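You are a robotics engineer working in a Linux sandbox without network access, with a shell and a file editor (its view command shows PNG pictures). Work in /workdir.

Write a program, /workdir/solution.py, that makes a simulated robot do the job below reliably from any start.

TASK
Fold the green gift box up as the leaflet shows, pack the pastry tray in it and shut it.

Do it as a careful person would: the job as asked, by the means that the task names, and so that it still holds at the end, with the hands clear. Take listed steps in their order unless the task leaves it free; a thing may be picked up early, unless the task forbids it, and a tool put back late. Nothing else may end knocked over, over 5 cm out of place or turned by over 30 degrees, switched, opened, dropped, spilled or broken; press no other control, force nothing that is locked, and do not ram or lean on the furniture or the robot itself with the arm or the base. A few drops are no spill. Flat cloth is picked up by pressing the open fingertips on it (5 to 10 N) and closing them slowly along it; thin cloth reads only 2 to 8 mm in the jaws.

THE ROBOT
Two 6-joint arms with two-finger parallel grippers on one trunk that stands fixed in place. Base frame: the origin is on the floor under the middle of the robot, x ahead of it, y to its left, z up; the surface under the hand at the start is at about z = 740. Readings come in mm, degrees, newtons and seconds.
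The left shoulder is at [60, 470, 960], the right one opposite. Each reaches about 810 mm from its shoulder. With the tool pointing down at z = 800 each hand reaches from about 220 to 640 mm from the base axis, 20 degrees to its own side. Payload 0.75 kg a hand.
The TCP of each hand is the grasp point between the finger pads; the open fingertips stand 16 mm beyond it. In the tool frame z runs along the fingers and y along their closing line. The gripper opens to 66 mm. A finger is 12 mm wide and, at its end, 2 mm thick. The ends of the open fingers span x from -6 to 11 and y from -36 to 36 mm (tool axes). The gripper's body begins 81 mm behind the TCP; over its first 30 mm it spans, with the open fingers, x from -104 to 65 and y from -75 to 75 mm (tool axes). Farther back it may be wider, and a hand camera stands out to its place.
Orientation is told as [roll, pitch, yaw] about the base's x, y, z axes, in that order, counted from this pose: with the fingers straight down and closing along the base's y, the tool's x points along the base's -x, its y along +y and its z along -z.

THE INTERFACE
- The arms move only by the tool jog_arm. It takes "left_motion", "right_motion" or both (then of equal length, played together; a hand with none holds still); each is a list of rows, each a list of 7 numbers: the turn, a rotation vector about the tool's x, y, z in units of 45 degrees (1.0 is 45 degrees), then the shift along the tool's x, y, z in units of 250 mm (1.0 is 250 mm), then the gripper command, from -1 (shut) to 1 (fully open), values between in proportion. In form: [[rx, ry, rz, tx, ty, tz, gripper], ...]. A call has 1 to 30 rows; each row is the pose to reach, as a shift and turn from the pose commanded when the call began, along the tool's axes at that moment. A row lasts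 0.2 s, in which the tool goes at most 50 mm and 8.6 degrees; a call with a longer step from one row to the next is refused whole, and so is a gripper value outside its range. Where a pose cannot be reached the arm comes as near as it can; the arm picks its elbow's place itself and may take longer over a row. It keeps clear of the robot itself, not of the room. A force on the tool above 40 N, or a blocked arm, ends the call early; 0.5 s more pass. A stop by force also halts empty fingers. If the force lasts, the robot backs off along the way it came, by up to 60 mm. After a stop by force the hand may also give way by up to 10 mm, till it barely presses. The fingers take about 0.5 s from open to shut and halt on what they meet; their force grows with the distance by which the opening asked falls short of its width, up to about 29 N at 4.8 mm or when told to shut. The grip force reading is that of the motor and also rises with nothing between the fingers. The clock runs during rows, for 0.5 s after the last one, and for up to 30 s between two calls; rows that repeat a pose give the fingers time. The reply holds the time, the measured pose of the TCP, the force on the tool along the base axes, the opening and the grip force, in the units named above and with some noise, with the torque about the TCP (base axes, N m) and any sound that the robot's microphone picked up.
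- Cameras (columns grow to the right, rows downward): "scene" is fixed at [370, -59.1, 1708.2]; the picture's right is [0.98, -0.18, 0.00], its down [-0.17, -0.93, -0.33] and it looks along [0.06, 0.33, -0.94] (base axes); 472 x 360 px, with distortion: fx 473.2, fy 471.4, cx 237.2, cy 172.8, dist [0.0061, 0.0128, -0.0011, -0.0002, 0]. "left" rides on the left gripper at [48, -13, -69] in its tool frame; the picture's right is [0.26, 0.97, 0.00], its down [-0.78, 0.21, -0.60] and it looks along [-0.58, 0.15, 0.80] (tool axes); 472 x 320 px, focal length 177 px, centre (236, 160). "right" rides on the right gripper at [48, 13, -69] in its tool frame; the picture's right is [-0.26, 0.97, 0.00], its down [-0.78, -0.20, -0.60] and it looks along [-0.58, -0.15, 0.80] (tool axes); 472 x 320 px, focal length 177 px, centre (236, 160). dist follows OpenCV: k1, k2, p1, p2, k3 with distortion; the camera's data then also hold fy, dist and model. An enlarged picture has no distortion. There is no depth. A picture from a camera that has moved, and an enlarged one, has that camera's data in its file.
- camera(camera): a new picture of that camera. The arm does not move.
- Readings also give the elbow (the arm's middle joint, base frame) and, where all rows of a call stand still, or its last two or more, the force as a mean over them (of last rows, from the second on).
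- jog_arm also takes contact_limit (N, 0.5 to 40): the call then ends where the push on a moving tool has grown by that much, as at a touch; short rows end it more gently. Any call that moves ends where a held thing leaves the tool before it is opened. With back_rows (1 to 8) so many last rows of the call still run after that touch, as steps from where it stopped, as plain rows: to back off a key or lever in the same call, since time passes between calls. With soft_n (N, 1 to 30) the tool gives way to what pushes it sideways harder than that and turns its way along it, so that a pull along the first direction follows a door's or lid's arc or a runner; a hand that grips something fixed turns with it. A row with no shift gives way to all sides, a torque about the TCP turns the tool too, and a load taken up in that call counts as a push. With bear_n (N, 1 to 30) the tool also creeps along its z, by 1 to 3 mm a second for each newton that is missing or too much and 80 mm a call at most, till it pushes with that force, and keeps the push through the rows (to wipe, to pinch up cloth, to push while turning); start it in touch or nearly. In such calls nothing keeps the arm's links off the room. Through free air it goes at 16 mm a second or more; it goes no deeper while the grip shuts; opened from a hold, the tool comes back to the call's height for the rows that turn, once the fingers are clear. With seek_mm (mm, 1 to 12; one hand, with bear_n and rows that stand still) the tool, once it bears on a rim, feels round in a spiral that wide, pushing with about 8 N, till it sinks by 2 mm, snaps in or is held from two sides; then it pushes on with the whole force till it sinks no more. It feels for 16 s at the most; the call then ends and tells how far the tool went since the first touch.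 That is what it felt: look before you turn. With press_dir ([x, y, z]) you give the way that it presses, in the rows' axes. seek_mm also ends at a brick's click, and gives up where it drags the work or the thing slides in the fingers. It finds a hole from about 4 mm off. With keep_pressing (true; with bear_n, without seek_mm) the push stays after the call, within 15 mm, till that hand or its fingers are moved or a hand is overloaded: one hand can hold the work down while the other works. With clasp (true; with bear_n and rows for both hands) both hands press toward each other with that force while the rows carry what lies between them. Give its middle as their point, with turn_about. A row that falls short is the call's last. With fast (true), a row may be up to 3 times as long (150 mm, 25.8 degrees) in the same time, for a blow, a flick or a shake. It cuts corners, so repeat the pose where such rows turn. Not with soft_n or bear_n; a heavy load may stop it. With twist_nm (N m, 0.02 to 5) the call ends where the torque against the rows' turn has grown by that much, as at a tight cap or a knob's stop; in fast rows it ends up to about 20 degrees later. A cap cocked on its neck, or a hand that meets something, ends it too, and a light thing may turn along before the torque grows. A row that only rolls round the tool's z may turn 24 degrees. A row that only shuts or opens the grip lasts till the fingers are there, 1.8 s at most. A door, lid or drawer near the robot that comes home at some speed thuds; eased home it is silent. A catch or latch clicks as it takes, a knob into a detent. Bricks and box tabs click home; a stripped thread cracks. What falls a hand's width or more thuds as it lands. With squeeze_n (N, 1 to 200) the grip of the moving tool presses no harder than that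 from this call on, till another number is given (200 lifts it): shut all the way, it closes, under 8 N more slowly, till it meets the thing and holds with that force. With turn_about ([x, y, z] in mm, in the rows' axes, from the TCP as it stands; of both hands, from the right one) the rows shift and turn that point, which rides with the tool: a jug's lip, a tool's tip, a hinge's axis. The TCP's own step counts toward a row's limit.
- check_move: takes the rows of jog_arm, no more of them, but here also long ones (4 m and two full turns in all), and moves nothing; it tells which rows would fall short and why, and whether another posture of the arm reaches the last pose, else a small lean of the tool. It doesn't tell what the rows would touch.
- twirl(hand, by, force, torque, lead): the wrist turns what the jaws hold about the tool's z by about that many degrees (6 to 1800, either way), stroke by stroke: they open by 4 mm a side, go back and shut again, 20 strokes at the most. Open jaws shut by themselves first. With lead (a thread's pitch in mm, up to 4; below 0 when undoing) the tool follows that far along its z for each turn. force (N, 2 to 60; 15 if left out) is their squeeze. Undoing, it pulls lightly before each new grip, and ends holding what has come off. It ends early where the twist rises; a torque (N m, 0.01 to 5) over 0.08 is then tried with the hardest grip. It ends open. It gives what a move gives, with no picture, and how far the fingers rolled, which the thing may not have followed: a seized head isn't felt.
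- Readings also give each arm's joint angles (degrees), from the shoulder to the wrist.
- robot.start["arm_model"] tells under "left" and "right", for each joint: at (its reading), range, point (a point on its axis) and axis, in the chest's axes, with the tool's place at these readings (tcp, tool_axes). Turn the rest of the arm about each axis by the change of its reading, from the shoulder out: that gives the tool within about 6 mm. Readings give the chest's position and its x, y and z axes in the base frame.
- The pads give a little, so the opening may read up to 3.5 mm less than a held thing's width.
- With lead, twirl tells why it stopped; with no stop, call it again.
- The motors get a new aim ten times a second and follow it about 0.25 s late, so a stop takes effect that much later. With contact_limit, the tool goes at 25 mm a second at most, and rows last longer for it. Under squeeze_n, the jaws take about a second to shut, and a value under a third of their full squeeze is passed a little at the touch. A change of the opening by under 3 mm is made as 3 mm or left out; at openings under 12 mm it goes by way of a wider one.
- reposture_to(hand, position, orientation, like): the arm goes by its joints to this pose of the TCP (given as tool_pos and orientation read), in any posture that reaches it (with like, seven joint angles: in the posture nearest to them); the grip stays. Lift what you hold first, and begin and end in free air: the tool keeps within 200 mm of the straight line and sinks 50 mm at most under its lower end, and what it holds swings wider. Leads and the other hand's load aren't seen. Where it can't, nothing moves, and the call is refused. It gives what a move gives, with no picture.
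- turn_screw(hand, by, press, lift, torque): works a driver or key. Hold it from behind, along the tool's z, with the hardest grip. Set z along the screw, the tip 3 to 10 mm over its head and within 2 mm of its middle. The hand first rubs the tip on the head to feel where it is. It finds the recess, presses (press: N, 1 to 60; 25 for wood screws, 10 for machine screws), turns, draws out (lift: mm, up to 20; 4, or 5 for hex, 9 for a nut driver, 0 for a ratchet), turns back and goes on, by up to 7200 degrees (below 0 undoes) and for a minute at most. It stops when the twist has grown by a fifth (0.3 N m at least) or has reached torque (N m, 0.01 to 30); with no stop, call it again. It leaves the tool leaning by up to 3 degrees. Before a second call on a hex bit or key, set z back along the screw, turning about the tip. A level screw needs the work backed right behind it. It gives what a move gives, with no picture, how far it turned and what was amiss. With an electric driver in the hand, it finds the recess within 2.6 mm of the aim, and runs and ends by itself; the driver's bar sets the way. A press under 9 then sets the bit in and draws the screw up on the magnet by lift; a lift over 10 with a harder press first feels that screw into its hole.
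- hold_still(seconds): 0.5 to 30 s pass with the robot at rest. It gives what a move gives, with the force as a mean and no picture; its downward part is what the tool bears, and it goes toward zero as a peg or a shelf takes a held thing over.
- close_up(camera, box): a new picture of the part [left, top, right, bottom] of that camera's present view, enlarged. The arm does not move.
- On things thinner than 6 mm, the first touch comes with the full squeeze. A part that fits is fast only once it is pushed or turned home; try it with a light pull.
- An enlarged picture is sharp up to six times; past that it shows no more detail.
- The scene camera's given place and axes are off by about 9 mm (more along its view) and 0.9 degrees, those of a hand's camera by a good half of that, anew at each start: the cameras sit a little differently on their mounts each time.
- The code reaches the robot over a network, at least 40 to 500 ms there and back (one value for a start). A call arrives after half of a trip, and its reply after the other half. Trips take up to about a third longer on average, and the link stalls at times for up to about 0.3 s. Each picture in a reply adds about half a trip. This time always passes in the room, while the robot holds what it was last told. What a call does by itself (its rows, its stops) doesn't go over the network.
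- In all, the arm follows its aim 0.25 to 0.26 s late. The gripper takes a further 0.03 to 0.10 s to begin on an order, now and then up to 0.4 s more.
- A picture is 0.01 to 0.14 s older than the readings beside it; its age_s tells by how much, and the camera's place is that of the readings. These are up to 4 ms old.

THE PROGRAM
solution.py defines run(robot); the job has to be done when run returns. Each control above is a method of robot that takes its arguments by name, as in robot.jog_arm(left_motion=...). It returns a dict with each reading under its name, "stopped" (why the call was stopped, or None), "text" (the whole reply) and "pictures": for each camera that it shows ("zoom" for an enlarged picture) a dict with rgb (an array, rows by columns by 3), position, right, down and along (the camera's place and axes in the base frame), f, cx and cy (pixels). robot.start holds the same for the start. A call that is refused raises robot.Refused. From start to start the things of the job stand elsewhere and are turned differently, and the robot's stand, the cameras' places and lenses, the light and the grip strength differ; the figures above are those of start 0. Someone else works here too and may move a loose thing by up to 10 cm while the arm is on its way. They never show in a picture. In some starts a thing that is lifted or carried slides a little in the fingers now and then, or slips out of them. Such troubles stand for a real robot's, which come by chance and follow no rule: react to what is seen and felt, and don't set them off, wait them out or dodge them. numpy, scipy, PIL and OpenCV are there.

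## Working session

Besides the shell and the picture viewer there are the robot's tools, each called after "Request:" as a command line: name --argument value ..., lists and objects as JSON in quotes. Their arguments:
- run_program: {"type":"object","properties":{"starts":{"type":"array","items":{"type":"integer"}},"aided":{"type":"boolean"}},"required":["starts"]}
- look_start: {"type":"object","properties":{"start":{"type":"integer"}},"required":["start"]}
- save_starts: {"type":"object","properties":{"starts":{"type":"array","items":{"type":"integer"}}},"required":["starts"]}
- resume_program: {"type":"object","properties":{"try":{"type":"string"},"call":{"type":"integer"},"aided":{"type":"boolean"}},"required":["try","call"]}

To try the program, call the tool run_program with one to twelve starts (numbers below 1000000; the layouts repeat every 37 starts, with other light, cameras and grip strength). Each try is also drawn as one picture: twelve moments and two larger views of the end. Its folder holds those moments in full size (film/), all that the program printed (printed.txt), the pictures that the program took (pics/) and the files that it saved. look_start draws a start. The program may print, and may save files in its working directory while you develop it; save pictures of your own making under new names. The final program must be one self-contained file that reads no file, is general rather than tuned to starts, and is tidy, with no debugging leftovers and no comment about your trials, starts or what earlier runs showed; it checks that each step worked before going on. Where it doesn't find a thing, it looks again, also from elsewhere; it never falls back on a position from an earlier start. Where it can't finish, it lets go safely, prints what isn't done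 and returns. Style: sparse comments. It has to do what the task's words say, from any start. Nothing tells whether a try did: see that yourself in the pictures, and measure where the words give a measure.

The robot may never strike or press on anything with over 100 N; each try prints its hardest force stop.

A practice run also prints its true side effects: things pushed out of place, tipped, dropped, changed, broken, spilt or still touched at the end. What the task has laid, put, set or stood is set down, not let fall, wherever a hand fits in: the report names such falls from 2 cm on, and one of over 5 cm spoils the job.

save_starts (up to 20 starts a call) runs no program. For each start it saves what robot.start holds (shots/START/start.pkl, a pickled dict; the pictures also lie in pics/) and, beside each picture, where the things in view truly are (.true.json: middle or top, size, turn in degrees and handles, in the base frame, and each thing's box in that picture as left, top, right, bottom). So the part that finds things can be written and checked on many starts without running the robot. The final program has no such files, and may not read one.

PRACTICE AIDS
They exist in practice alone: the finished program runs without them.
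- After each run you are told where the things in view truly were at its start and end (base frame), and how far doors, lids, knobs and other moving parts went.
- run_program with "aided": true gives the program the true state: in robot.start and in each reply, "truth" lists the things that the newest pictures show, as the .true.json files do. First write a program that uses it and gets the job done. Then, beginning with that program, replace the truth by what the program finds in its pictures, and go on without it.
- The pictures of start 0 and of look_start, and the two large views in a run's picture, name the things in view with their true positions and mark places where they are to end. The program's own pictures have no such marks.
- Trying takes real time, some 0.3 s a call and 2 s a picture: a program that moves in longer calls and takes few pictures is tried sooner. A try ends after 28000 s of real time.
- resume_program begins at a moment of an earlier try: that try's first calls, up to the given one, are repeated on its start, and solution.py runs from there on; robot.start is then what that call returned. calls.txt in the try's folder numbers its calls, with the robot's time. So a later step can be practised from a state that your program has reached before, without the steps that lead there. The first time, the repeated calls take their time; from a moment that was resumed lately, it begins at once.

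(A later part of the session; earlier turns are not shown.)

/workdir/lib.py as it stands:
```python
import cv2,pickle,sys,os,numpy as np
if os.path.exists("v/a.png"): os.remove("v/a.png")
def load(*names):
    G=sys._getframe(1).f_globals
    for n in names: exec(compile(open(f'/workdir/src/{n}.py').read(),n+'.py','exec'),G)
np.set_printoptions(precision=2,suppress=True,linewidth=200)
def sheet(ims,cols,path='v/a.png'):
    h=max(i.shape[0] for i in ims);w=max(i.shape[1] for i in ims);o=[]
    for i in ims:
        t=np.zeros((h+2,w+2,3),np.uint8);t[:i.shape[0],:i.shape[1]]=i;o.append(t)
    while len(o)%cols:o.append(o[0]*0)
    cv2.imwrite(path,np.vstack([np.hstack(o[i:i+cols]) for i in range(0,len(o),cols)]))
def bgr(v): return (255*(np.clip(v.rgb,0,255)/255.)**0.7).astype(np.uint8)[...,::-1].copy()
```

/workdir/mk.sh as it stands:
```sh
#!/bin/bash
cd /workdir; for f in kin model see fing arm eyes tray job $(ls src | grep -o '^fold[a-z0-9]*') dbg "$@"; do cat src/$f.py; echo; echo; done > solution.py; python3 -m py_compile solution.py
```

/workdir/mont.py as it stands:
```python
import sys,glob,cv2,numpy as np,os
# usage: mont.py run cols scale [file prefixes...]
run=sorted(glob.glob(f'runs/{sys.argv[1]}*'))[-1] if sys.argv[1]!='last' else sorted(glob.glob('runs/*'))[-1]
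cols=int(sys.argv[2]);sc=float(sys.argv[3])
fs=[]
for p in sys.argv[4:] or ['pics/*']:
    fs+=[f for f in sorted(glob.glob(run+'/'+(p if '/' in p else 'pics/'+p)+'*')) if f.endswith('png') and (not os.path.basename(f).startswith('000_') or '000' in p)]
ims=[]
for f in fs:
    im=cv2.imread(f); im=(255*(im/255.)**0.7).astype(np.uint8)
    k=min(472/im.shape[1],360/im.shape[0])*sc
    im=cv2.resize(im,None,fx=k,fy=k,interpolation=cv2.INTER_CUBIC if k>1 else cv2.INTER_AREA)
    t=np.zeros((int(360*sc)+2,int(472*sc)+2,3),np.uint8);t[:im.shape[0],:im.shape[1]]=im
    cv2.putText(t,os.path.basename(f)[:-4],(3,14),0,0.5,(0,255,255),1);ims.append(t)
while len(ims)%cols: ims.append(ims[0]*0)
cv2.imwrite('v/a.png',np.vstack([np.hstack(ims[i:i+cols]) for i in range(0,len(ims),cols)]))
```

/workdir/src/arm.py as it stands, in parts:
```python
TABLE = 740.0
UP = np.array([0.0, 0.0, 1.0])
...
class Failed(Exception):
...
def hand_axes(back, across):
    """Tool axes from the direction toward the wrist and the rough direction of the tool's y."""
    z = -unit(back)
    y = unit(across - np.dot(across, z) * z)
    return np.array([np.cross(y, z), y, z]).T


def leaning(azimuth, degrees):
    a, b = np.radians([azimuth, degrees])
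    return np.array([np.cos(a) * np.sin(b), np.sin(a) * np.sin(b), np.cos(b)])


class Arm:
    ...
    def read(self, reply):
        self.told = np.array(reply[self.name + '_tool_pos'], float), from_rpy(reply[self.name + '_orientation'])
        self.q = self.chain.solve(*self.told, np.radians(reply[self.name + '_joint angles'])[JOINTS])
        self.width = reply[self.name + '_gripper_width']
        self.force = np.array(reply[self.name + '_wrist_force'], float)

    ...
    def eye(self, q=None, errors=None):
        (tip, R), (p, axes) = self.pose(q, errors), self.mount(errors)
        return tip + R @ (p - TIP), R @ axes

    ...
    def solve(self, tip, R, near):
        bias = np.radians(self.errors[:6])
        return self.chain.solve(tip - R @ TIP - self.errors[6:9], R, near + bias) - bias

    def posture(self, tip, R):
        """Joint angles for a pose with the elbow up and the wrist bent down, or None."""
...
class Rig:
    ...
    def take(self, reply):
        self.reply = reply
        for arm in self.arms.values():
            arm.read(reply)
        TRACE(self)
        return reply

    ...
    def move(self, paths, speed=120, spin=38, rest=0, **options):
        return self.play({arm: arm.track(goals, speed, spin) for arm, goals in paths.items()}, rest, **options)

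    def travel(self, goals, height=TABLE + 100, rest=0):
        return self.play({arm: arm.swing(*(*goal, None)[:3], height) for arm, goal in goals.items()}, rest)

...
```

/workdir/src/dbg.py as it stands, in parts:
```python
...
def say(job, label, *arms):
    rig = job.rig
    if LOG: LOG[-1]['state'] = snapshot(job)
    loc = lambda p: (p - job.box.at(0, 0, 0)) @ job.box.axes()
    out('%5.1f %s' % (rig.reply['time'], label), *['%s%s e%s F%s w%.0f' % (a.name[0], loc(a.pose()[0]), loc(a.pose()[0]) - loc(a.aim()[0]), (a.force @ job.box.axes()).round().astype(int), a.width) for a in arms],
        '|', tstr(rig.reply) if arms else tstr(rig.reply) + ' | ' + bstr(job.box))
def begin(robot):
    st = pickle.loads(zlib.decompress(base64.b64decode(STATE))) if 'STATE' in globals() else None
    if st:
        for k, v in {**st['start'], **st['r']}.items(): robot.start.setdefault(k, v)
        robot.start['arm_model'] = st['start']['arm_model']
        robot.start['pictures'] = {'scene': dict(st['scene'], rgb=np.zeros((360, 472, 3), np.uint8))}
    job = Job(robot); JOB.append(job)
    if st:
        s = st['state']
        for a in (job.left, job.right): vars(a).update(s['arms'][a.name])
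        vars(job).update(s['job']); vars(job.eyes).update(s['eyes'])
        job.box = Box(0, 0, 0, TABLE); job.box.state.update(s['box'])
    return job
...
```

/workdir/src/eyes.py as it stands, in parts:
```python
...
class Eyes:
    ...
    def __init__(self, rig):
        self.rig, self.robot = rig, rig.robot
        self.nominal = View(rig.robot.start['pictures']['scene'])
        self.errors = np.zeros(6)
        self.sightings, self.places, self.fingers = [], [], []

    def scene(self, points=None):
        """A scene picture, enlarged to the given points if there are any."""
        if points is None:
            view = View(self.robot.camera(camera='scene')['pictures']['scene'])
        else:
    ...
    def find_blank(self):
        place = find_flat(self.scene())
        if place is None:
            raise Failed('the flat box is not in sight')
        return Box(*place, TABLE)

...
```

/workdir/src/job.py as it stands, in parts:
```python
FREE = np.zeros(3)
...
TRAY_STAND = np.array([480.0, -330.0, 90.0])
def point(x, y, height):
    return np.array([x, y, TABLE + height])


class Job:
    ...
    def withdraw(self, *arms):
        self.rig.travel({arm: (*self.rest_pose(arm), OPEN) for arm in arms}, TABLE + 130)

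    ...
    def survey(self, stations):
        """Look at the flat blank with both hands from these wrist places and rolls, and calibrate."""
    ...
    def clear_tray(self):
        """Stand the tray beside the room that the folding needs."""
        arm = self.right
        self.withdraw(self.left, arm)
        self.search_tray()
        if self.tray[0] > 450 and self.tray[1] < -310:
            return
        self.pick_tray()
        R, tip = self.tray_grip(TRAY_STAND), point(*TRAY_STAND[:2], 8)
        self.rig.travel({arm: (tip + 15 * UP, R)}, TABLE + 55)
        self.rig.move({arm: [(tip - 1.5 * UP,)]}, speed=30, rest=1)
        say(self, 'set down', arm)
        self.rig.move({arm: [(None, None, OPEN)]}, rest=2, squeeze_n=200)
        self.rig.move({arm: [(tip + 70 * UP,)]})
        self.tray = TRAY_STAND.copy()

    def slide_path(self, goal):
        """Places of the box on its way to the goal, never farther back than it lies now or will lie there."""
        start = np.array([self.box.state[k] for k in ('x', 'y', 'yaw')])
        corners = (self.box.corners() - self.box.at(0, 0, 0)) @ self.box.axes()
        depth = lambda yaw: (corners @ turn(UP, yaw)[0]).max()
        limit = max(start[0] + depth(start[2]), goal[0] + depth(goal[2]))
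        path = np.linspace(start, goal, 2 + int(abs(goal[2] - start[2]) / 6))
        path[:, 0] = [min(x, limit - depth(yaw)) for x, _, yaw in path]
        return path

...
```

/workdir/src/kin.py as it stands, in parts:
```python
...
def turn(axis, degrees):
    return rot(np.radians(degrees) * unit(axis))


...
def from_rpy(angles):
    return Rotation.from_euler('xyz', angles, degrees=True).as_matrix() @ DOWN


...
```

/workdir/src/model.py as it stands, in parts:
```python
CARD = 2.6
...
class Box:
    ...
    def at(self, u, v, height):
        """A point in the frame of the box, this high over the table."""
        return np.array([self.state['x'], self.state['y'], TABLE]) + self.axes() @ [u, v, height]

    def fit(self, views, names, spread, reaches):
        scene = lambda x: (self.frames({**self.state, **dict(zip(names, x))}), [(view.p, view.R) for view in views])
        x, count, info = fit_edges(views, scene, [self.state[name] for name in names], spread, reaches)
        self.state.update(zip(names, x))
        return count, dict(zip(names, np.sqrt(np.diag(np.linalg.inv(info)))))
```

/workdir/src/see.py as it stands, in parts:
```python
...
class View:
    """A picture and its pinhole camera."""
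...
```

Request:
run_program --starts '[3]' --aided true

```text
start 3: the program ran to its end; ended at 6 s after 6 calls; force stops 0; side effects: none; picture: runs/014_start3/film.png
truly, at the start (base frame, mm): green gift box middle [316.0, 35.0, 741.0], turned -95.0 degrees; pastry tray middle [406.0, -260.0, 754.0], turned -105.0 degrees; green gift box inside top [320.0, 35.0, 743.0], turned -95.0 degrees; green gift box left outer wall middle [326.0, 151.0, 741.0], turned to -0.0 degrees (shut 90.0, open 0.0); green gift box left back ear middle [403.0, 136.0, 741.0], turned to 0.0 degrees (shut 90.0, open 0.0); green gift box left wall top middle [329.0, 182.0, 741.0], turned to -0.0 degrees (shut 90.0, open 0.0); green gift box back wall middle [395.0, 29.0, 741.0], turned to -0.0 degrees (shut 90.0, open 0.0); green gift box left front ear middle [248.0, 149.0, 741.0], turned to -0.0 degrees (shut 90.0, open 0.0); green gift box left inner wall middle [331.0, 212.0, 741.0], turned to -0.0 degrees (shut 90.0, open 0.0); green gift box front wall middle [238.0, 42.0, 741.0], turned to 0.0 degrees (shut 90.0, open 0.0); green gift box left lid wing middle [481.0, 118.0, 741.0], turned to 0.0 degrees (shut 90.0, open 0.0); green gift box lid middle [472.0, 22.0, 741.0], turned to -0.0 degrees (shut 90.0, open 0.0); green gift box right outer wall middle [306.0, -80.0, 741.0], turned to -0.0 degrees (shut 90.0, open 0.0); green gift box right back ear middle [384.0, -78.0, 741.0], turned to 0.0 degrees (shut 90.0, open 0.0); green gift box right front ear middle [230.0, -65.0, 741.0], turned to -0.0 degrees (shut 90.0, open 0.0); green gift box right wall top middle [303.0, -111.0, 741.0], turned to -0.0 degrees (shut 90.0, open 0.0)
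truly, at the end (base frame, mm): green gift box middle [316.0, 35.0, 741.0], turned -95.0 degrees; pastry tray middle [406.0, -260.0, 754.0], turned -105.0 degrees; green gift box inside top [320.0, 35.0, 743.0], turned -95.0 degrees; green gift box left wall top middle [329.0, 182.0, 741.0], turned to -0.0 degrees (shut 90.0, open 0.0); green gift box left back ear middle [403.0, 136.0, 741.0], turned to 0.0 degrees (shut 90.0, open 0.0); green gift box left outer wall middle [326.0, 151.0, 741.0], turned to -0.0 degrees (shut 90.0, open 0.0); green gift box left inner wall middle [331.0, 212.0, 741.0], turned to -0.0 degrees (shut 90.0, open 0.0); green gift box right inner wall middle [301.0, -141.0, 741.0], turned to -0.0 degrees (shut 90.0, open 0.0); green gift box right back ear middle [384.0, -78.0, 741.0], turned to 0.0 degrees (shut 90.0, open 0.0); green gift box right wall top middle [303.0, -111.0, 741.0], turned to -0.0 degrees (shut 90.0, open 0.0); green gift box right outer wall middle [306.0, -80.0, 741.0], turned to -0.0 degrees (shut 90.0, open 0.0); green gift box left lid wing middle [481.0, 118.0, 741.0], turned to 0.0 degrees (shut 90.0, open 0.0); green gift box left front ear middle [248.0, 149.0, 741.0], turned to -0.0 degrees (shut 90.0, open 0.0); green gift box right lid wing middle [464.0, -75.0, 741.0], turned to 0.0 degrees (shut 90.0, open 0.0); green gift box back wall middle [395.0, 29.0, 741.0], turned to -0.0 degrees (shut 90.0, open 0.0); green gift box right front ear middle [230.0, -65.0, 741.0], turned to -0.0 degrees (shut 90.0, open 0.0)
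truly, parts that move: green gift box left outer wall turns from 90 (shut) to 0 (open) degrees: -0 at the start, -0 to -0 on the way, -0 at the end; green gift box left back ear turns from 90 (shut) to 0 (open) degrees: 0 at the start, 0 to 0 on the way, 0 at the end; green gift box left wall top turns from 90 (shut) to 0 (open) degrees: -0 at the start, -0 to -0 on the way, -0 at the end; green gift box back wall turns from 90 (shut) to 0 (open) degrees: -0 at the start, -0 to -0 on the way, -0 at the end; green gift box left front ear turns from 90 (shut) to 0 (open) degrees: -0 at the start, -0 to -0 on the way, -0 at the end; green gift box left inner wall turns from 90 (shut) to 0 (open) degrees: -0 at the start, -0 to -0 on the way, -0 at the end; green gift box front wall turns from 90 (shut) to 0 (open) degrees: 0 at the start, 0 to 0 on the way, 0 at the end; green gift box left lid wing turns from 90 (shut) to 0 (open) degrees: 0 at the start, 0 to 0 on the way, 0 at the end
```

```bash
cd /workdir && cat $(ls -d runs/* | tail -1)/log.txt
```

```text
~~~~~~^^
  File "solution.py", line 714, in look_round
    self.survey([((400, 250, 340), 0), ((270, 290, 270), 75)])
    ~~~~~~~~~~~^^^^^^^^^^^^^^^^^^^^^^^^^^^^^^^^^^^^^^^^^^^^^^^
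  File "solution.py", line 725, in survey
    if not self.eyes.survey(self.box, list(goals)):
           ~~~~~~~~~~~~~~~~^^^^^^^^^^^^^^^^^^^^^^^
  File "solution.py", line 603, in survey
    view = self.hand(arm)
  File "solution.py", line 583, in hand
    view = View(self.rig.take(self.robot.camera(camera=arm.name))['pictures'][arm.name])
                ~~~~~~~~~~~~~^^^^^^^^^^^^^^^^^^^^^^^^^^^^^^^^^^^^
  File "solution.py", line 473, in take
    arm.read(reply)
    ~~~~~~~~^^^^^^^
  File "solution.py", line 361, in read
    self.told = np.array(reply[self.name + '_tool_pos'], float), from_rpy(reply[self.name + '_orientation'])
                         ~~~~~^^^^^^^^^^^^^^^^^^^^^^^^^
KeyError: 'left_tool_pos'
```

```bash
cd /workdir && python3 - <<'E'
s=open('src/eyes.py').read()
s=s.replace("""        view = View(self.rig.take(self.robot.camera(camera=arm.name))['pictures'][arm.name])
        view.p, view.R = arm.eye()
        return view
""","""        view = View(self.robot.camera(camera=arm.name)['pictures'][arm.name])
        offset, axes = self.told_mounts[arm.name]
        R = view.R @ axes.T
        arm.q = arm.chain.solve(view.p - R @ offset, R, arm.q)
        view.p, view.R = arm.eye()
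        return view
""")
s=s.replace("""        self.sightings, self.places, self.fingers = [], [], []
""","""        self.sightings, self.places, self.fingers = [], [], []
        self.told_mounts = {}
        for name, arm in rig.arms.items():
            view, (p, R) = View(rig.robot.start['pictures'][name]), arm.told
            self.told_mounts[name] = R.T @ (view.p - p), R.T @ view.R
""")
open('src/eyes.py','w').write(s)
s=open('src/dbg.py').read()
s=s.replace("{'scene': dict(st['scene'], rgb=np.zeros((360, 472, 3), np.uint8))}","{k: dict(st['scene'], rgb=np.zeros((360, 472, 3), np.uint8)) for k in ('scene', 'left', 'right')}")
open('src/dbg.py','w').write(s)
E
./mk.sh e; cat > lg <<'E'
#!/bin/bash
cd /workdir; for d in $(ls -d runs/* | tail -${1:-1}); do echo "== $d"; cat $d/log.txt; done
E
chmod +x lg
python3 - <<'E'
import pickle,numpy as np
from lib import *
load('kin')
for s in (0,3,5,8):
    st=pickle.load(open(f'shots/{s}/start.pkl','rb'))
    for n in('left','right'):
        R=from_rpy(st[n+'_orientation']);p=st['pictures'][n];print(s,n,R.T@(p['position']-np.array(st[n+'_tool_pos'])),(R.T@p['along']*1000).round(),st[n+'_tool_pos'],st[n+'_orientation'])
E
```

```text
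0 left [ 47.22 -12.52 -69.37] [-577.  155.  802.] [346.0, 396.0, 1049.1] [0.3, 1.1, -0.1]
0 right [ 48.34  13.19 -69.3 ] [-577. -151.  802.] [350.9, -9.5, 985.3] [-1.1, 0.8, 0.5]
3 left [ 49.43 -12.27 -68.66] [-578.  154.  801.] [339.5, 98.1, 1003.6] [1.0, 0.9, -0.2]
3 right [ 48.14  12.1  -69.49] [-578. -151.  802.] [485.1, -325.7, 964.6] [-0.4, 1.2, 0.1]
5 left [ 46.8  -12.67 -69.44] [-577.  152.  802.] [328.4, 130.3, 1030.2] [0.9, 0.7, -0.2]
5 right [ 48.2   13.32 -69.48] [-576. -153.  803.] [350.5, -227.0, 1020.5] [-0.7, 0.7, 0.2]
8 left [ 46.79 -12.7  -69.38] [-576.  154.  803.] [399.5, 332.9, 1019.3] [0.4, 1.0, -0.1]
8 right [ 47.94  13.38 -69.51] [-577. -151.  803.] [348.9, -41.5, 993.3] [-1.1, 0.8, 0.5]
```

Request:
run_program --starts '[3]' --aided true

```text
start 3: the program ran to its end; ended at 91 s after 51 calls; force stops 0; side effects: none; picture: runs/015_start3/film.png
truly, at the start (base frame, mm): green gift box middle [316.0, 35.0, 741.0], turned -95.0 degrees; pastry tray middle [406.0, -260.0, 754.0], turned -105.0 degrees; green gift box inside top [320.0, 35.0, 743.0], turned -95.0 degrees; green gift box left outer wall middle [326.0, 151.0, 741.0], turned to -0.0 degrees (shut 90.0, open 0.0); green gift box left back ear middle [403.0, 136.0, 741.0], turned to 0.0 degrees (shut 90.0, open 0.0); green gift box left wall top middle [329.0, 182.0, 741.0], turned to -0.0 degrees (shut 90.0, open 0.0); green gift box back wall middle [395.0, 29.0, 741.0], turned to -0.0 degrees (shut 90.0, open 0.0); green gift box left front ear middle [248.0, 149.0, 741.0], turned to -0.0 degrees (shut 90.0, open 0.0); green gift box left inner wall middle [331.0, 212.0, 741.0], turned to -0.0 degrees (shut 90.0, open 0.0); green gift box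 front wall middle [238.0, 42.0, 741.0], turned to 0.0 degrees (shut 90.0, open 0.0); green gift box left lid wing middle [481.0, 118.0, 741.0], turned to 0.0 degrees (shut 90.0, open 0.0); green gift box lid middle [472.0, 22.0, 741.0], turned to -0.0 degrees (shut 90.0, open 0.0); green gift box right outer wall middle [306.0, -80.0, 741.0], turned to -0.0 degrees (shut 90.0, open 0.0); green gift box right back ear middle [384.0, -78.0, 741.0], turned to 0.0 degrees (shut 90.0, open 0.0); green gift box right front ear middle [230.0, -65.0, 741.0], turned to -0.0 degrees (shut 90.0, open 0.0); green gift box right wall top middle [303.0, -111.0, 741.0], turned to -0.0 degrees (shut 90.0, open 0.0)
truly, at the end (base frame, mm): green gift box middle [352.0, 7.0, 741.0], turned -88.0 degrees; pastry tray middle [486.0, -324.0, 754.0], turned -90.0 degrees; green gift box inside top [356.0, 7.0, 743.0], turned -88.0 degrees; green gift box right inner wall middle [358.0, -170.0, 742.0], turned to -0.0 degrees (shut 90.0, open 0.0); green gift box right wall top middle [357.0, -140.0, 742.0], turned to -0.0 degrees (shut 90.0, open 0.0); green gift box right back ear middle [433.0, -98.0, 742.0], turned to 0.0 degrees (shut 90.0, open 0.0); green gift box right lid wing middle [512.0, -85.0, 742.0], turned to 0.0 degrees (shut 90.0, open 0.0); green gift box right outer wall middle [356.0, -109.0, 742.0], turned to 0.0 degrees (shut 90.0, open 0.0); green gift box right front ear middle [278.0, -103.0, 742.0], turned to 0.0 degrees (shut 90.0, open 0.0); nougat tin middle [780.0, -450.0, 770.0], turned -115.0 degrees; green gift box lid middle [509.0, 12.0, 742.0], turned to 0.0 degrees (shut 90.0, open 0.0); green gift box left inner wall middle [347.0, 184.0, 742.0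], turned to -0.0 degrees (shut 90.0, open 0.0); green gift box back wall middle [431.0, 9.0, 741.0], turned to -0.0 degrees (shut 90.0, open 0.0); green gift box tuck flap middle [582.0, 14.0, 742.0], turned to -0.0 degrees (shut 90.0, open 0.0); green gift box left wall top middle [348.0, 154.0, 742.0], turned to -0.0 degrees (shut 90.0, open 0.0); green gift box left outer wall middle [349.0, 123.0, 742.0], turned to 0.0 degrees (shut 90.0, open 0.0)
truly, parts that move: green gift box left outer wall turns from 90 (shut) to 0 (open) degrees: -0 at the start, -0 to 0.1 on the way, 0 at the end; green gift box left back ear turns from 90 (shut) to 0 (open) degrees: 0 at the start, 0 to 0.3 on the way, 0.3 at the end; green gift box left wall top turns from 90 (shut) to 0 (open) degrees: -0 at the start, -0 to -0 on the way, -0 at the end; green gift box back wall turns from 90 (shut) to 0 (open) degrees: -0 at the start, -0 to -0 on the way, -0 at the end; green gift box left front ear turns from 90 (shut) to 0 (open) degrees: -0 at the start, -0 to -0 on the way, 0 at the end; green gift box left inner wall turns from 90 (shut) to 0 (open) degrees: -0 at the start, -0 to -0 on the way, -0 at the end; green gift box front wall turns from 90 (shut) to 0 (open) degrees: 0 at the start, 0 to 0.1 on the way, 0.1 at the end; green gift box left lid wing turns from 90 (shut) to 0 (open) degrees: 0 at the start, 0 to 0 on the way, 0 at the end
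```

```bash
cd /workdir && ./lg
```

```text
== runs/015_start3
  6.0 survey l[ 38.  139.5 147.2] e[1.8 0.1 0.5] F[-7  4  0] w66 r[  65.9 -180.   156.7] e[1.4 0.3 1. ] F[-5 -6  1] w66 | box 316,35,741 y-5 t0 tray 406,-260,754 y-105 t0 
     n 3 4 misfit 1.4318636761419217 [-0.3 -0.5  0.6  2.8 -0.2  1.  -0.9  0.5 -0.  -3.4 -0.9 -6.9  0.1 -0.1  0. ] [ -0.8  -0.3   0.1   0.5   2.   -2.1   0.2  -1.    0.    1.1  -0.3 -10.   -0.3   0.1   0.3] [ 3.5  2.9 -1.9  0.3 -0.2 -0.5]
 10.4 survey l[ -5.5 143.7  90.9] e[-0.7 -0.3 -1.5] F[ 1 -1  3] w66 r[  17.2 -185.8  107.2] e[-1.4 -0.8 -0.2] F[ 4  4 -2] w66 | box 316,35,741 y-5 t0 tray 406,-260,754 y-105 t0 
     n 6 8 misfit 1.3968695634985082 [-0.6 -0.3  0.3  3.   0.2  0.4 -1.   0.5 -0.4 -3.5 -1.2 -6.7 -0.1 -0.1  0.1] [-0.8 -0.2  0.2  1.1  2.1 -2.2  0.5 -1.4 -0.6  2.   0.4 -9.8 -0.1 -0.3  0.6] [ 2.8  4.8 -1.8  0.3 -0.2 -1. ]
   tray [ 399. -264.  254.] 0.7850948
   tray [ 399. -264.  255.] 0.84831035
 19.8 above tray r[ 115.5 -288.7   43.2] e[ 1.2 -1.2  0.2] F[ 1 -2  2] w66 | box 316,35,741 y-5 t0 tray 406,-260,754 y-105 t0 
 21.1 at tray r[ 114.8 -289.4    9. ] e[ 0.6 -1.8  1. ] F[1 0 4] w66 | box 316,35,741 y-5 t0 tray 406,-260,754 y-105 t0 
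 23.7 gripped r[ 112.7 -290.3    8.1] e[-1.5 -2.8  0.1] F[-3 -3  3] w55 | box 316,35,741 y-5 t0 tray 404,-260,754 y-106 t0 
 25.1 lifted r[ 115.4 -288.8   52.4] e[ 1.2 -1.3 -0.6] F[ 1  0 -6] w55 | box 316,35,741 y-5 t0 tray 407,-259,798 y-106 t0 
 27.9 set down r[ 200.9 -347.8    7.9] e[ 0.1 -1.7  1.4] F[0 0 3] w55 | box 316,35,741 y-5 t0 tray 486,-324,754 y-90 t0 
 31.0 blank | box 316,35,741 y-5 t0 tray 486,-324,754 y-90 t0  | est 311.2,32.4 y-5.1 
 36.2 pressed l[-1.4  0.1  3.7] e[-1.4  0.1  1.1] F[-3  5 11] w57 | box 316,35,741 y-5 t0 tray 486,-324,754 y-90 t0 
 41.0 slid l[ 26.2 -32.7   3.8] e[-5.3 -3.   1.2] F[-10  11   7] w57 | box 337,22,741 y-2 t0 tray 486,-324,754 y-90 t0 
 46.0 blank | box 337,23,741 y-2 t0 tray 486,-324,754 y-90 t0  | est 332.1,19.6 y-1.8 
 51.2 pressed l[-1.9 -0.1  3.8] e[-1.9 -0.1  1.2] F[-1  1  9] w57 | box 337,23,741 y-2 t0 tray 486,-324,754 y-90 t0 
 55.8 slid l[  6.5 -20.7   3.6] e[-2.1 -1.4  1. ] F[-1  2  7] w57 | box 346,13,741 y1 t0 tray 486,-324,754 y-90 t0 
 61.3 blank | box 346,13,741 y1 t0 tray 486,-324,754 y-90 t0  | est 340.8,10.0 y0.4 
 66.5 pressed l[-1.2 -1.1  3.8] e[-1.2 -1.1  1.2] F[-1  2  9] w57 | box 346,13,741 y1 t0 tray 486,-324,754 y-90 t0 
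 70.9 slid l[ -5.5 -13.    3.8] e[-4.7 -3.   1.2] F[-7 11  7] w57 | box 350,12,741 y1 t0 tray 486,-324,754 y-90 t0 
 76.4 blank | box 350,12,742 y1 t0 tray 486,-324,754 y-90 t0  | est 344.9,9.1 y0.6 
 81.6 pressed l[-1.7 -1.3  3.8] e[-1.7 -1.3  1.2] F[ 2 -3 10] w57 | box 350,12,741 y1 t0 tray 486,-324,754 y-90 t0 
 86.0 slid l[-5.2 -8.6  3.7] e[-0.1  0.5  1.1] F[-3  8 10] w57 | box 352,7,741 y2 t0 tray 486,-324,754 y-90 t0 
Traceback (most recent call last):
  File "solution.py", line 932, in run
    script(job)
    ~~~~~~^^^^^
  File "solution.py", line 943, in script
    job.lay_out()
    ~~~~~~~~~~~^^
  File "solution.py", line 873, in lay_out
    raise Failed('the blank could not be laid out')
<run_path>.Failed: the blank could not be laid out
```

```bash
cd /workdir && ls runs/015_start3/film runs/015_start3/pics | tr '\n' ' '; python3 mont.py 015 3 1 'film/*0[5-9]' 'film/*10' 
```

```text
runs/015_start3/film: 00_0s.png 01_10s.png 02_15s.png 03_25s.png 04_31s.png 05_43s.png 06_46s.png 07_57s.png 08_66s.png 09_76s.png 10_82s.png 11_91s.png  runs/015_start3/pics: 000_left.json 000_left.png 000_right.json 000_right.png 000_scene.json 000_scene.png 003_scene.json 003_scene.png 005_zoom.json 005_zoom.png 006_left.json 006_left.png 007_right.json 007_right.png 010_zoom.json 010_zoom.png 011_left.json 011_left.png 012_right.json 012_right.png 014_scene.json 014_scene.png 016_right.json 016_right.png 028_scene.json 028_scene.png 029_zoom.json 029_zoom.png 037_scene.json 037_scene.png 038_zoom.json 038_zoom.png 046_scene.json 046_scene.png 047_zoom.json 047_zoom.png 055_scene.json 055_scene.png 056_zoom.json 056_zoom.png 
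```

View /workdir/runs/015_start3/film.png

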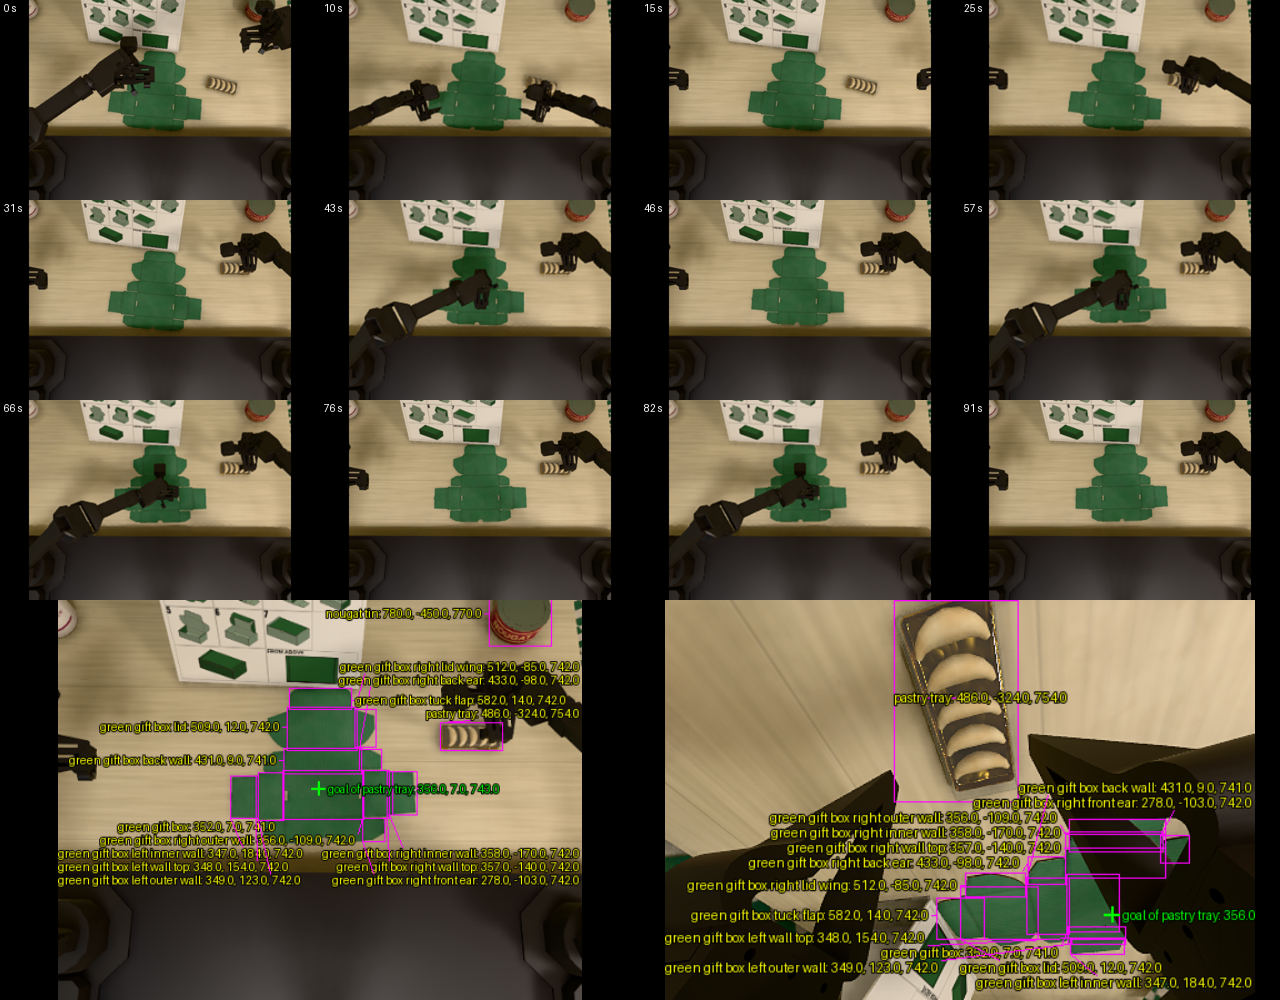

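```bash
cd /workdir && python3 - <<'E'
s=open('src/job.py').read()
a=s.index("    def slide_path(")
s=s[:a]+'''    def place_of_box(self):
        return np.array([self.box.state[k] for k in ('x', 'y', 'yaw')])

    def near(self, goal, gap, angle):
        off = self.place_of_box() - goal
        return np.hypot(*off[:2]) < gap and abs(off[2]) < angle

    def slide(self, goal, spots):
        """Press a fingertip of each given hand on its spot of the blank and slide it, clear of the far limit."""
        start = self.place_of_box()
        corners = (self.box.corners() - self.box.at(0, 0, 0)) @ self.box.axes()
        depth = lambda yaw: (corners @ turn(UP, yaw)[0]).max()
        path = np.linspace(start, goal, 6 + int(abs(goal[2] - start[2]) / 5))
        path[1:, 0] = [min(x, self.far - depth(yaw)) for x, _, yaw in path[1:]]
        paths = {}
        for arm, spot in spots.items():
            tips = [point(x, y, CARD) + turn(UP, yaw) @ spot for x, y, yaw in path]
            for lean in (15, 25, 35):
                R = hand_axes(leaning(110 * arm.side, lean), Y)
                if all(arm.posture(tip, R) is not None for tip in [tips[0] + 60 * UP] + tips[::3] + tips[-1:]):
                    break
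            paths[arm] = [(tip, R) for tip in tips]
        self.rig.travel({arm: (path[0][0] + 15 * UP, path[0][1], 0) for arm, path in paths.items()}, TABLE + 60)
        self.rig.move({arm: [path[0], (None, None, None, -4 * UP)] for arm, path in paths.items()}, speed=40)
        say(self, 'pressed', *paths)
        self.rig.move({arm: path[1:] for arm, path in paths.items()}, speed=70, rest=1)
        say(self, 'slid', *paths)
        self.rig.move({arm: [(None, None, None, FREE), (path[-1][0] + 50 * UP,)] for arm, path in paths.items()})
        self.withdraw(*paths)

    def lay_out(self):
        """Slide the blank between the arms, its front to the right one, and calibrate there."""
        goal = np.array([self.middle, 0, 90])
        for attempt in range(6):
            self.box = self.eyes.find_blank()
            self.box.fit([self.eyes.scene(self.box.corners())], ['x', 'y', 'yaw'], [20, 20, 6], [16, 10, 6, 4, 3])
            say(self, 'blank')
            x, y, yaw = self.place_of_box()
            if self.near(goal, 20, 8):
                return self.survey([((330, 200, 300), 90), ((420, 230, 270), 10), ((290, 260, 230), 120)])
            if abs(y) > 60 or x > 420:
                self.slide([min(x, goal[0] + 20), 10, yaw], {self.left if y > -40 else self.right: np.zeros(3)})
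            else:
                stroke = np.clip(goal[2] - yaw, -125, 125)
                spot = turn(UP, -yaw - stroke / 2) @ Y * 86
                self.slide([*goal[:2], yaw + stroke], {self.left: spot, self.right: -spot})
        raise Failed('the blank could not be laid out')
'''
s=s.replace("""        self.survey([((400, 250, 340), 0), ((270, 290, 270), 75)])
""","""        self.survey([((400, 250, 340), 0), ((270, 290, 270), 75)])
        xs = self.box.corners()[:, 0]
        self.middle = np.clip((xs.min() + xs.max()) / 2 - 30, 335, 385)
        self.far = max(xs.max() - 4, self.middle + 208)
""")
s=s.replace("""        self.tray = TRAY_STAND.copy()
""","""        self.tray = TRAY_STAND.copy()
        self.withdraw(arm)
""")
open('src/job.py','w').write(s)
E
./mk.sh e
```

```text
(no output)
```

Request:
run_program --starts '[3]' --aided true

```text
start 3: the program ran to its end; ended at 115 s after 66 calls; force stops 0; side effects: none; picture: runs/016_start3/film.png
truly, at the start (base frame, mm): green gift box middle [316.0, 35.0, 741.0], turned -95.0 degrees; pastry tray middle [406.0, -260.0, 754.0], turned -105.0 degrees; green gift box inside top [320.0, 35.0, 743.0], turned -95.0 degrees; green gift box left outer wall middle [326.0, 151.0, 741.0], turned to -0.0 degrees (shut 90.0, open 0.0); green gift box left back ear middle [403.0, 136.0, 741.0], turned to 0.0 degrees (shut 90.0, open 0.0); green gift box left wall top middle [329.0, 182.0, 741.0], turned to -0.0 degrees (shut 90.0, open 0.0); green gift box back wall middle [395.0, 29.0, 741.0], turned to -0.0 degrees (shut 90.0, open 0.0); green gift box left front ear middle [248.0, 149.0, 741.0], turned to -0.0 degrees (shut 90.0, open 0.0); green gift box left inner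 wall middle [331.0, 212.0, 741.0], turned to -0.0 degrees (shut 90.0, open 0.0); green gift box front wall middle [238.0, 42.0, 741.0], turned to 0.0 degrees (shut 90.0, open 0.0); green gift box left lid wing middle [481.0, 118.0, 741.0], turned to 0.0 degrees (shut 90.0, open 0.0); green gift box lid middle [472.0, 22.0, 741.0], turned to -0.0 degrees (shut 90.0, open 0.0); green gift box right outer wall middle [306.0, -80.0, 741.0], turned to -0.0 degrees (shut 90.0, open 0.0); green gift box right back ear middle [384.0, -78.0, 741.0], turned to 0.0 degrees (shut 90.0, open 0.0); green gift box right front ear middle [230.0, -65.0, 741.0], turned to -0.0 degrees (shut 90.0, open 0.0); green gift box right wall top middle [303.0, -111.0, 741.0], turned to -0.0 degrees (shut 90.0, open 0.0)
truly, at the end (base frame, mm): green gift box middle [272.0, 8.0, 741.0], turned -80.0 degrees; pastry tray middle [486.0, -326.0, 754.0], turned -90.0 degrees; green gift box inside top [276.0, 9.0, 743.0], turned -80.0 degrees; green gift box right inner wall middle [301.0, -166.0, 742.0], turned to 0.0 degrees (shut 90.0, open 0.0); green gift box left inner wall middle [242.0, 183.0, 742.0], turned to 0.0 degrees (shut 90.0, open 0.0); green gift box left wall top middle [247.0, 153.0, 742.0], turned to 0.0 degrees (shut 90.0, open 0.0); green gift box right wall top middle [296.0, -136.0, 742.0], turned to 0.0 degrees (shut 90.0, open 0.0); green gift box left back ear middle [330.0, 127.0, 742.0], turned to 0.1 degrees (shut 90.0, open 0.0); green gift box left lid wing middle [410.0, 130.0, 742.0], turned to 0.0 degrees (shut 90.0, open 0.0); green gift box left outer wall middle [252.0, 123.0, 742.0], turned to 0.0 degrees (shut 90.0, open 0.0); green gift box right outer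 wall middle [291.0, -106.0, 742.0], turned to 0.1 degrees (shut 90.0, open 0.0); green gift box right front ear middle [213.0, -110.0, 742.0], turned to 0.2 degrees (shut 90.0, open 0.0); green gift box right back ear middle [366.0, -84.0, 742.0], turned to 0.1 degrees (shut 90.0, open 0.0); green gift box left front ear middle [177.0, 101.0, 742.0], turned to 0.0 degrees (shut 90.0, open 0.0)
truly, parts that move: green gift box left outer wall turns from 90 (shut) to 0 (open) degrees: -0 at the start, -0 to -0 on the way, 0 at the end; green gift box left back ear turns from 90 (shut) to 0 (open) degrees: 0 at the start, 0 to 0.1 on the way, 0.1 at the end; green gift box left wall top turns from 90 (shut) to 0 (open) degrees: -0 at the start, -0 to -0 on the way, 0 at the end; green gift box back wall turns from 90 (shut) to 0 (open) degrees: -0 at the start, -0 to -0 on the way, 0 at the end; green gift box left front ear turns from 90 (shut) to 0 (open) degrees: -0 at the start, -0 to 0.1 on the way, 0 at the end; green gift box left inner wall turns from 90 (shut) to 0 (open) degrees: -0 at the start, -0 to -0 on the way, 0 at the end; green gift box front wall turns from 90 (shut) to 0 (open) degrees: 0 at the start, 0 to 0.2 on the way, 0.2 at the end; green gift box left lid wing turns from 90 (shut) to 0 (open) degrees: 0 at the start, 0 to 0 on the way, 0 at the end
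```

```bash
cd /workdir && ./lg | tail -n +12
```

```text
 28.2 set down r[ 201.1 -347.7    8. ] e[ 0.2 -1.5  1.5] F[0 1 3] w55 | box 316,35,741 y-5 t0 tray 486,-326,754 y-90 t0 
 34.7 blank | box 316,35,741 y-5 t0 tray 486,-326,754 y-90 t0  | est 311.2,32.4 y-5.1 
 39.9 pressed l[56.3 62.5  3.9] e[-1.8 -0.9  1.3] F[1 0 8] w0 r[-60.2 -64.3   4.4] e[-2.2 -0.9  1.8] F[0 0 5] w0 | box 316,35,741 y-5 t0 tray 486,-326,754 y-90 t0 
 43.5 slid l[-17.9  28.3   4.1] e[5.9 4.7 1.5] F[-3 10  8] w0 r[112.8 -79.4   5.6] e[-0.   1.4  3. ] F[-7 -7  3] w0 | box 280,4,741 y8 t0 tray 486,-326,754 y-90 t0 
 48.4 blank | box 279,2,742 y8 t0 tray 486,-326,754 y-90 t0  | est 273.8,-0.4 y8.0 
 52.9 pressed l[64.1 58.7  4.3] e[-0.8  2.2  1.7] F[-3  3  3] w0 r[-62.8 -54.6  12.8] e[ 2.1  1.8 10.2] F[ 0 -1  4] w0 | box 279,2,741 y8 t0 tray 486,-326,754 y-90 t0 
 56.7 slid l[33.8 61.8  6.9] e[2.2 0.2 4.3] F[-2  9  3] w0 r[127.5 -77.8  15.7] e[ 2.1  4.8 13.1] F[-9 -5  2] w0 | box 277,3,741 y8 t0 tray 486,-326,754 y-90 t0 
 61.3 blank | box 277,3,741 y8 t0 tray 486,-326,754 y-90 t0  | est 272.3,0.3 y8.3 
 66.3 pressed l[64.7 56.2  5.5] e[-0.3 -0.   2.9] F[-1  2  3] w0 r[-63.  -53.9  13. ] e[ 2.   2.3 10.4] F[-1 -1  3] w0 | box 277,3,741 y8 t0 tray 486,-326,754 y-90 t0 
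 70.1 slid l[35.9 60.2  6. ] e[ 2.3 -0.4  3.4] F[-3  8  3] w0 r[127.3 -80.1  16.4] e[ 1.4  4.4 13.8] F[-9 -6  3] w0 | box 276,3,742 y9 t0 tray 486,-326,754 y-90 t0 
 74.7 blank | box 276,3,742 y9 t0 tray 486,-326,754 y-90 t0  | est 271.4,0.5 y8.6 
 79.6 pressed l[65.  55.3  5. ] e[-0.2 -0.8  2.4] F[-1  0  2] w0 r[-63.  -53.1  12.9] e[ 2.2  3.  10.3] F[1 0 3] w0 | box 276,3,742 y9 t0 tray 486,-326,754 y-90 t0 
 83.4 slid l[36.6 59.7  6.6] e[ 1.8 -0.4  4. ] F[-2  8  2] w0 r[128.  -80.1  15.9] e[ 1.7  5.3 13.3] F[-8 -5  2] w0 | box 274,5,742 y9 t0 tray 486,-326,754 y-90 t0 
 88.0 blank | box 274,5,742 y9 t0 tray 486,-326,754 y-90 t0  | est 269.1,2.5 y9.0 
 92.9 pressed l[64.9 55.1  5.9] e[-0.5 -0.7  3.3] F[0 0 2] w0 r[-63.3 -52.8  13.2] e[ 2.1  3.  10.6] F[1 0 3] w0 | box 274,5,742 y9 t0 tray 486,-326,754 y-90 t0 
 96.8 slid l[40.1 57.2  6.5] e[ 2.5 -0.5  3.9] F[-1  8  2] w0 r[128.9 -85.2  15.6] e[ 1.7  3.8 13. ] F[-7 -4  3] w0 | box 273,6,742 y9 t0 tray 486,-326,754 y-90 t0 
101.4 blank | box 273,6,742 y9 t0 tray 486,-326,754 y-90 t0  | est 267.9,3.1 y9.3 
106.3 pressed l[66.5 54.   7. ] e[ 0.9 -1.7  4.4] F[ 0 -2  3] w0 r[-63.1 -52.7  12.9] e[ 2.5  3.  10.3] F[1 1 4] w0 | box 273,6,742 y9 t0 tray 486,-326,754 y-90 t0 
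110.2 slid l[41.5 57.   5.6] e[2.4 0.1 3. ] F[-3  8  3] w0 r[129.6 -85.8  15.7] e[ 1.8  4.7 13.1] F[-8 -6  4] w0 | box 272,8,741 y10 t0 tray 486,-326,754 y-90 t0 
Traceback (most recent call last):
  File "solution.py", line 925, in run
    script(job)
    ~~~~~~^^^^^
  File "solution.py", line 936, in script
    job.lay_out()
    ~~~~~~~~~~~^^
  File "solution.py", line 866, in lay_out
    raise Failed('the blank could not be laid out')
<run_path>.Failed: the blank could not be laid out
```

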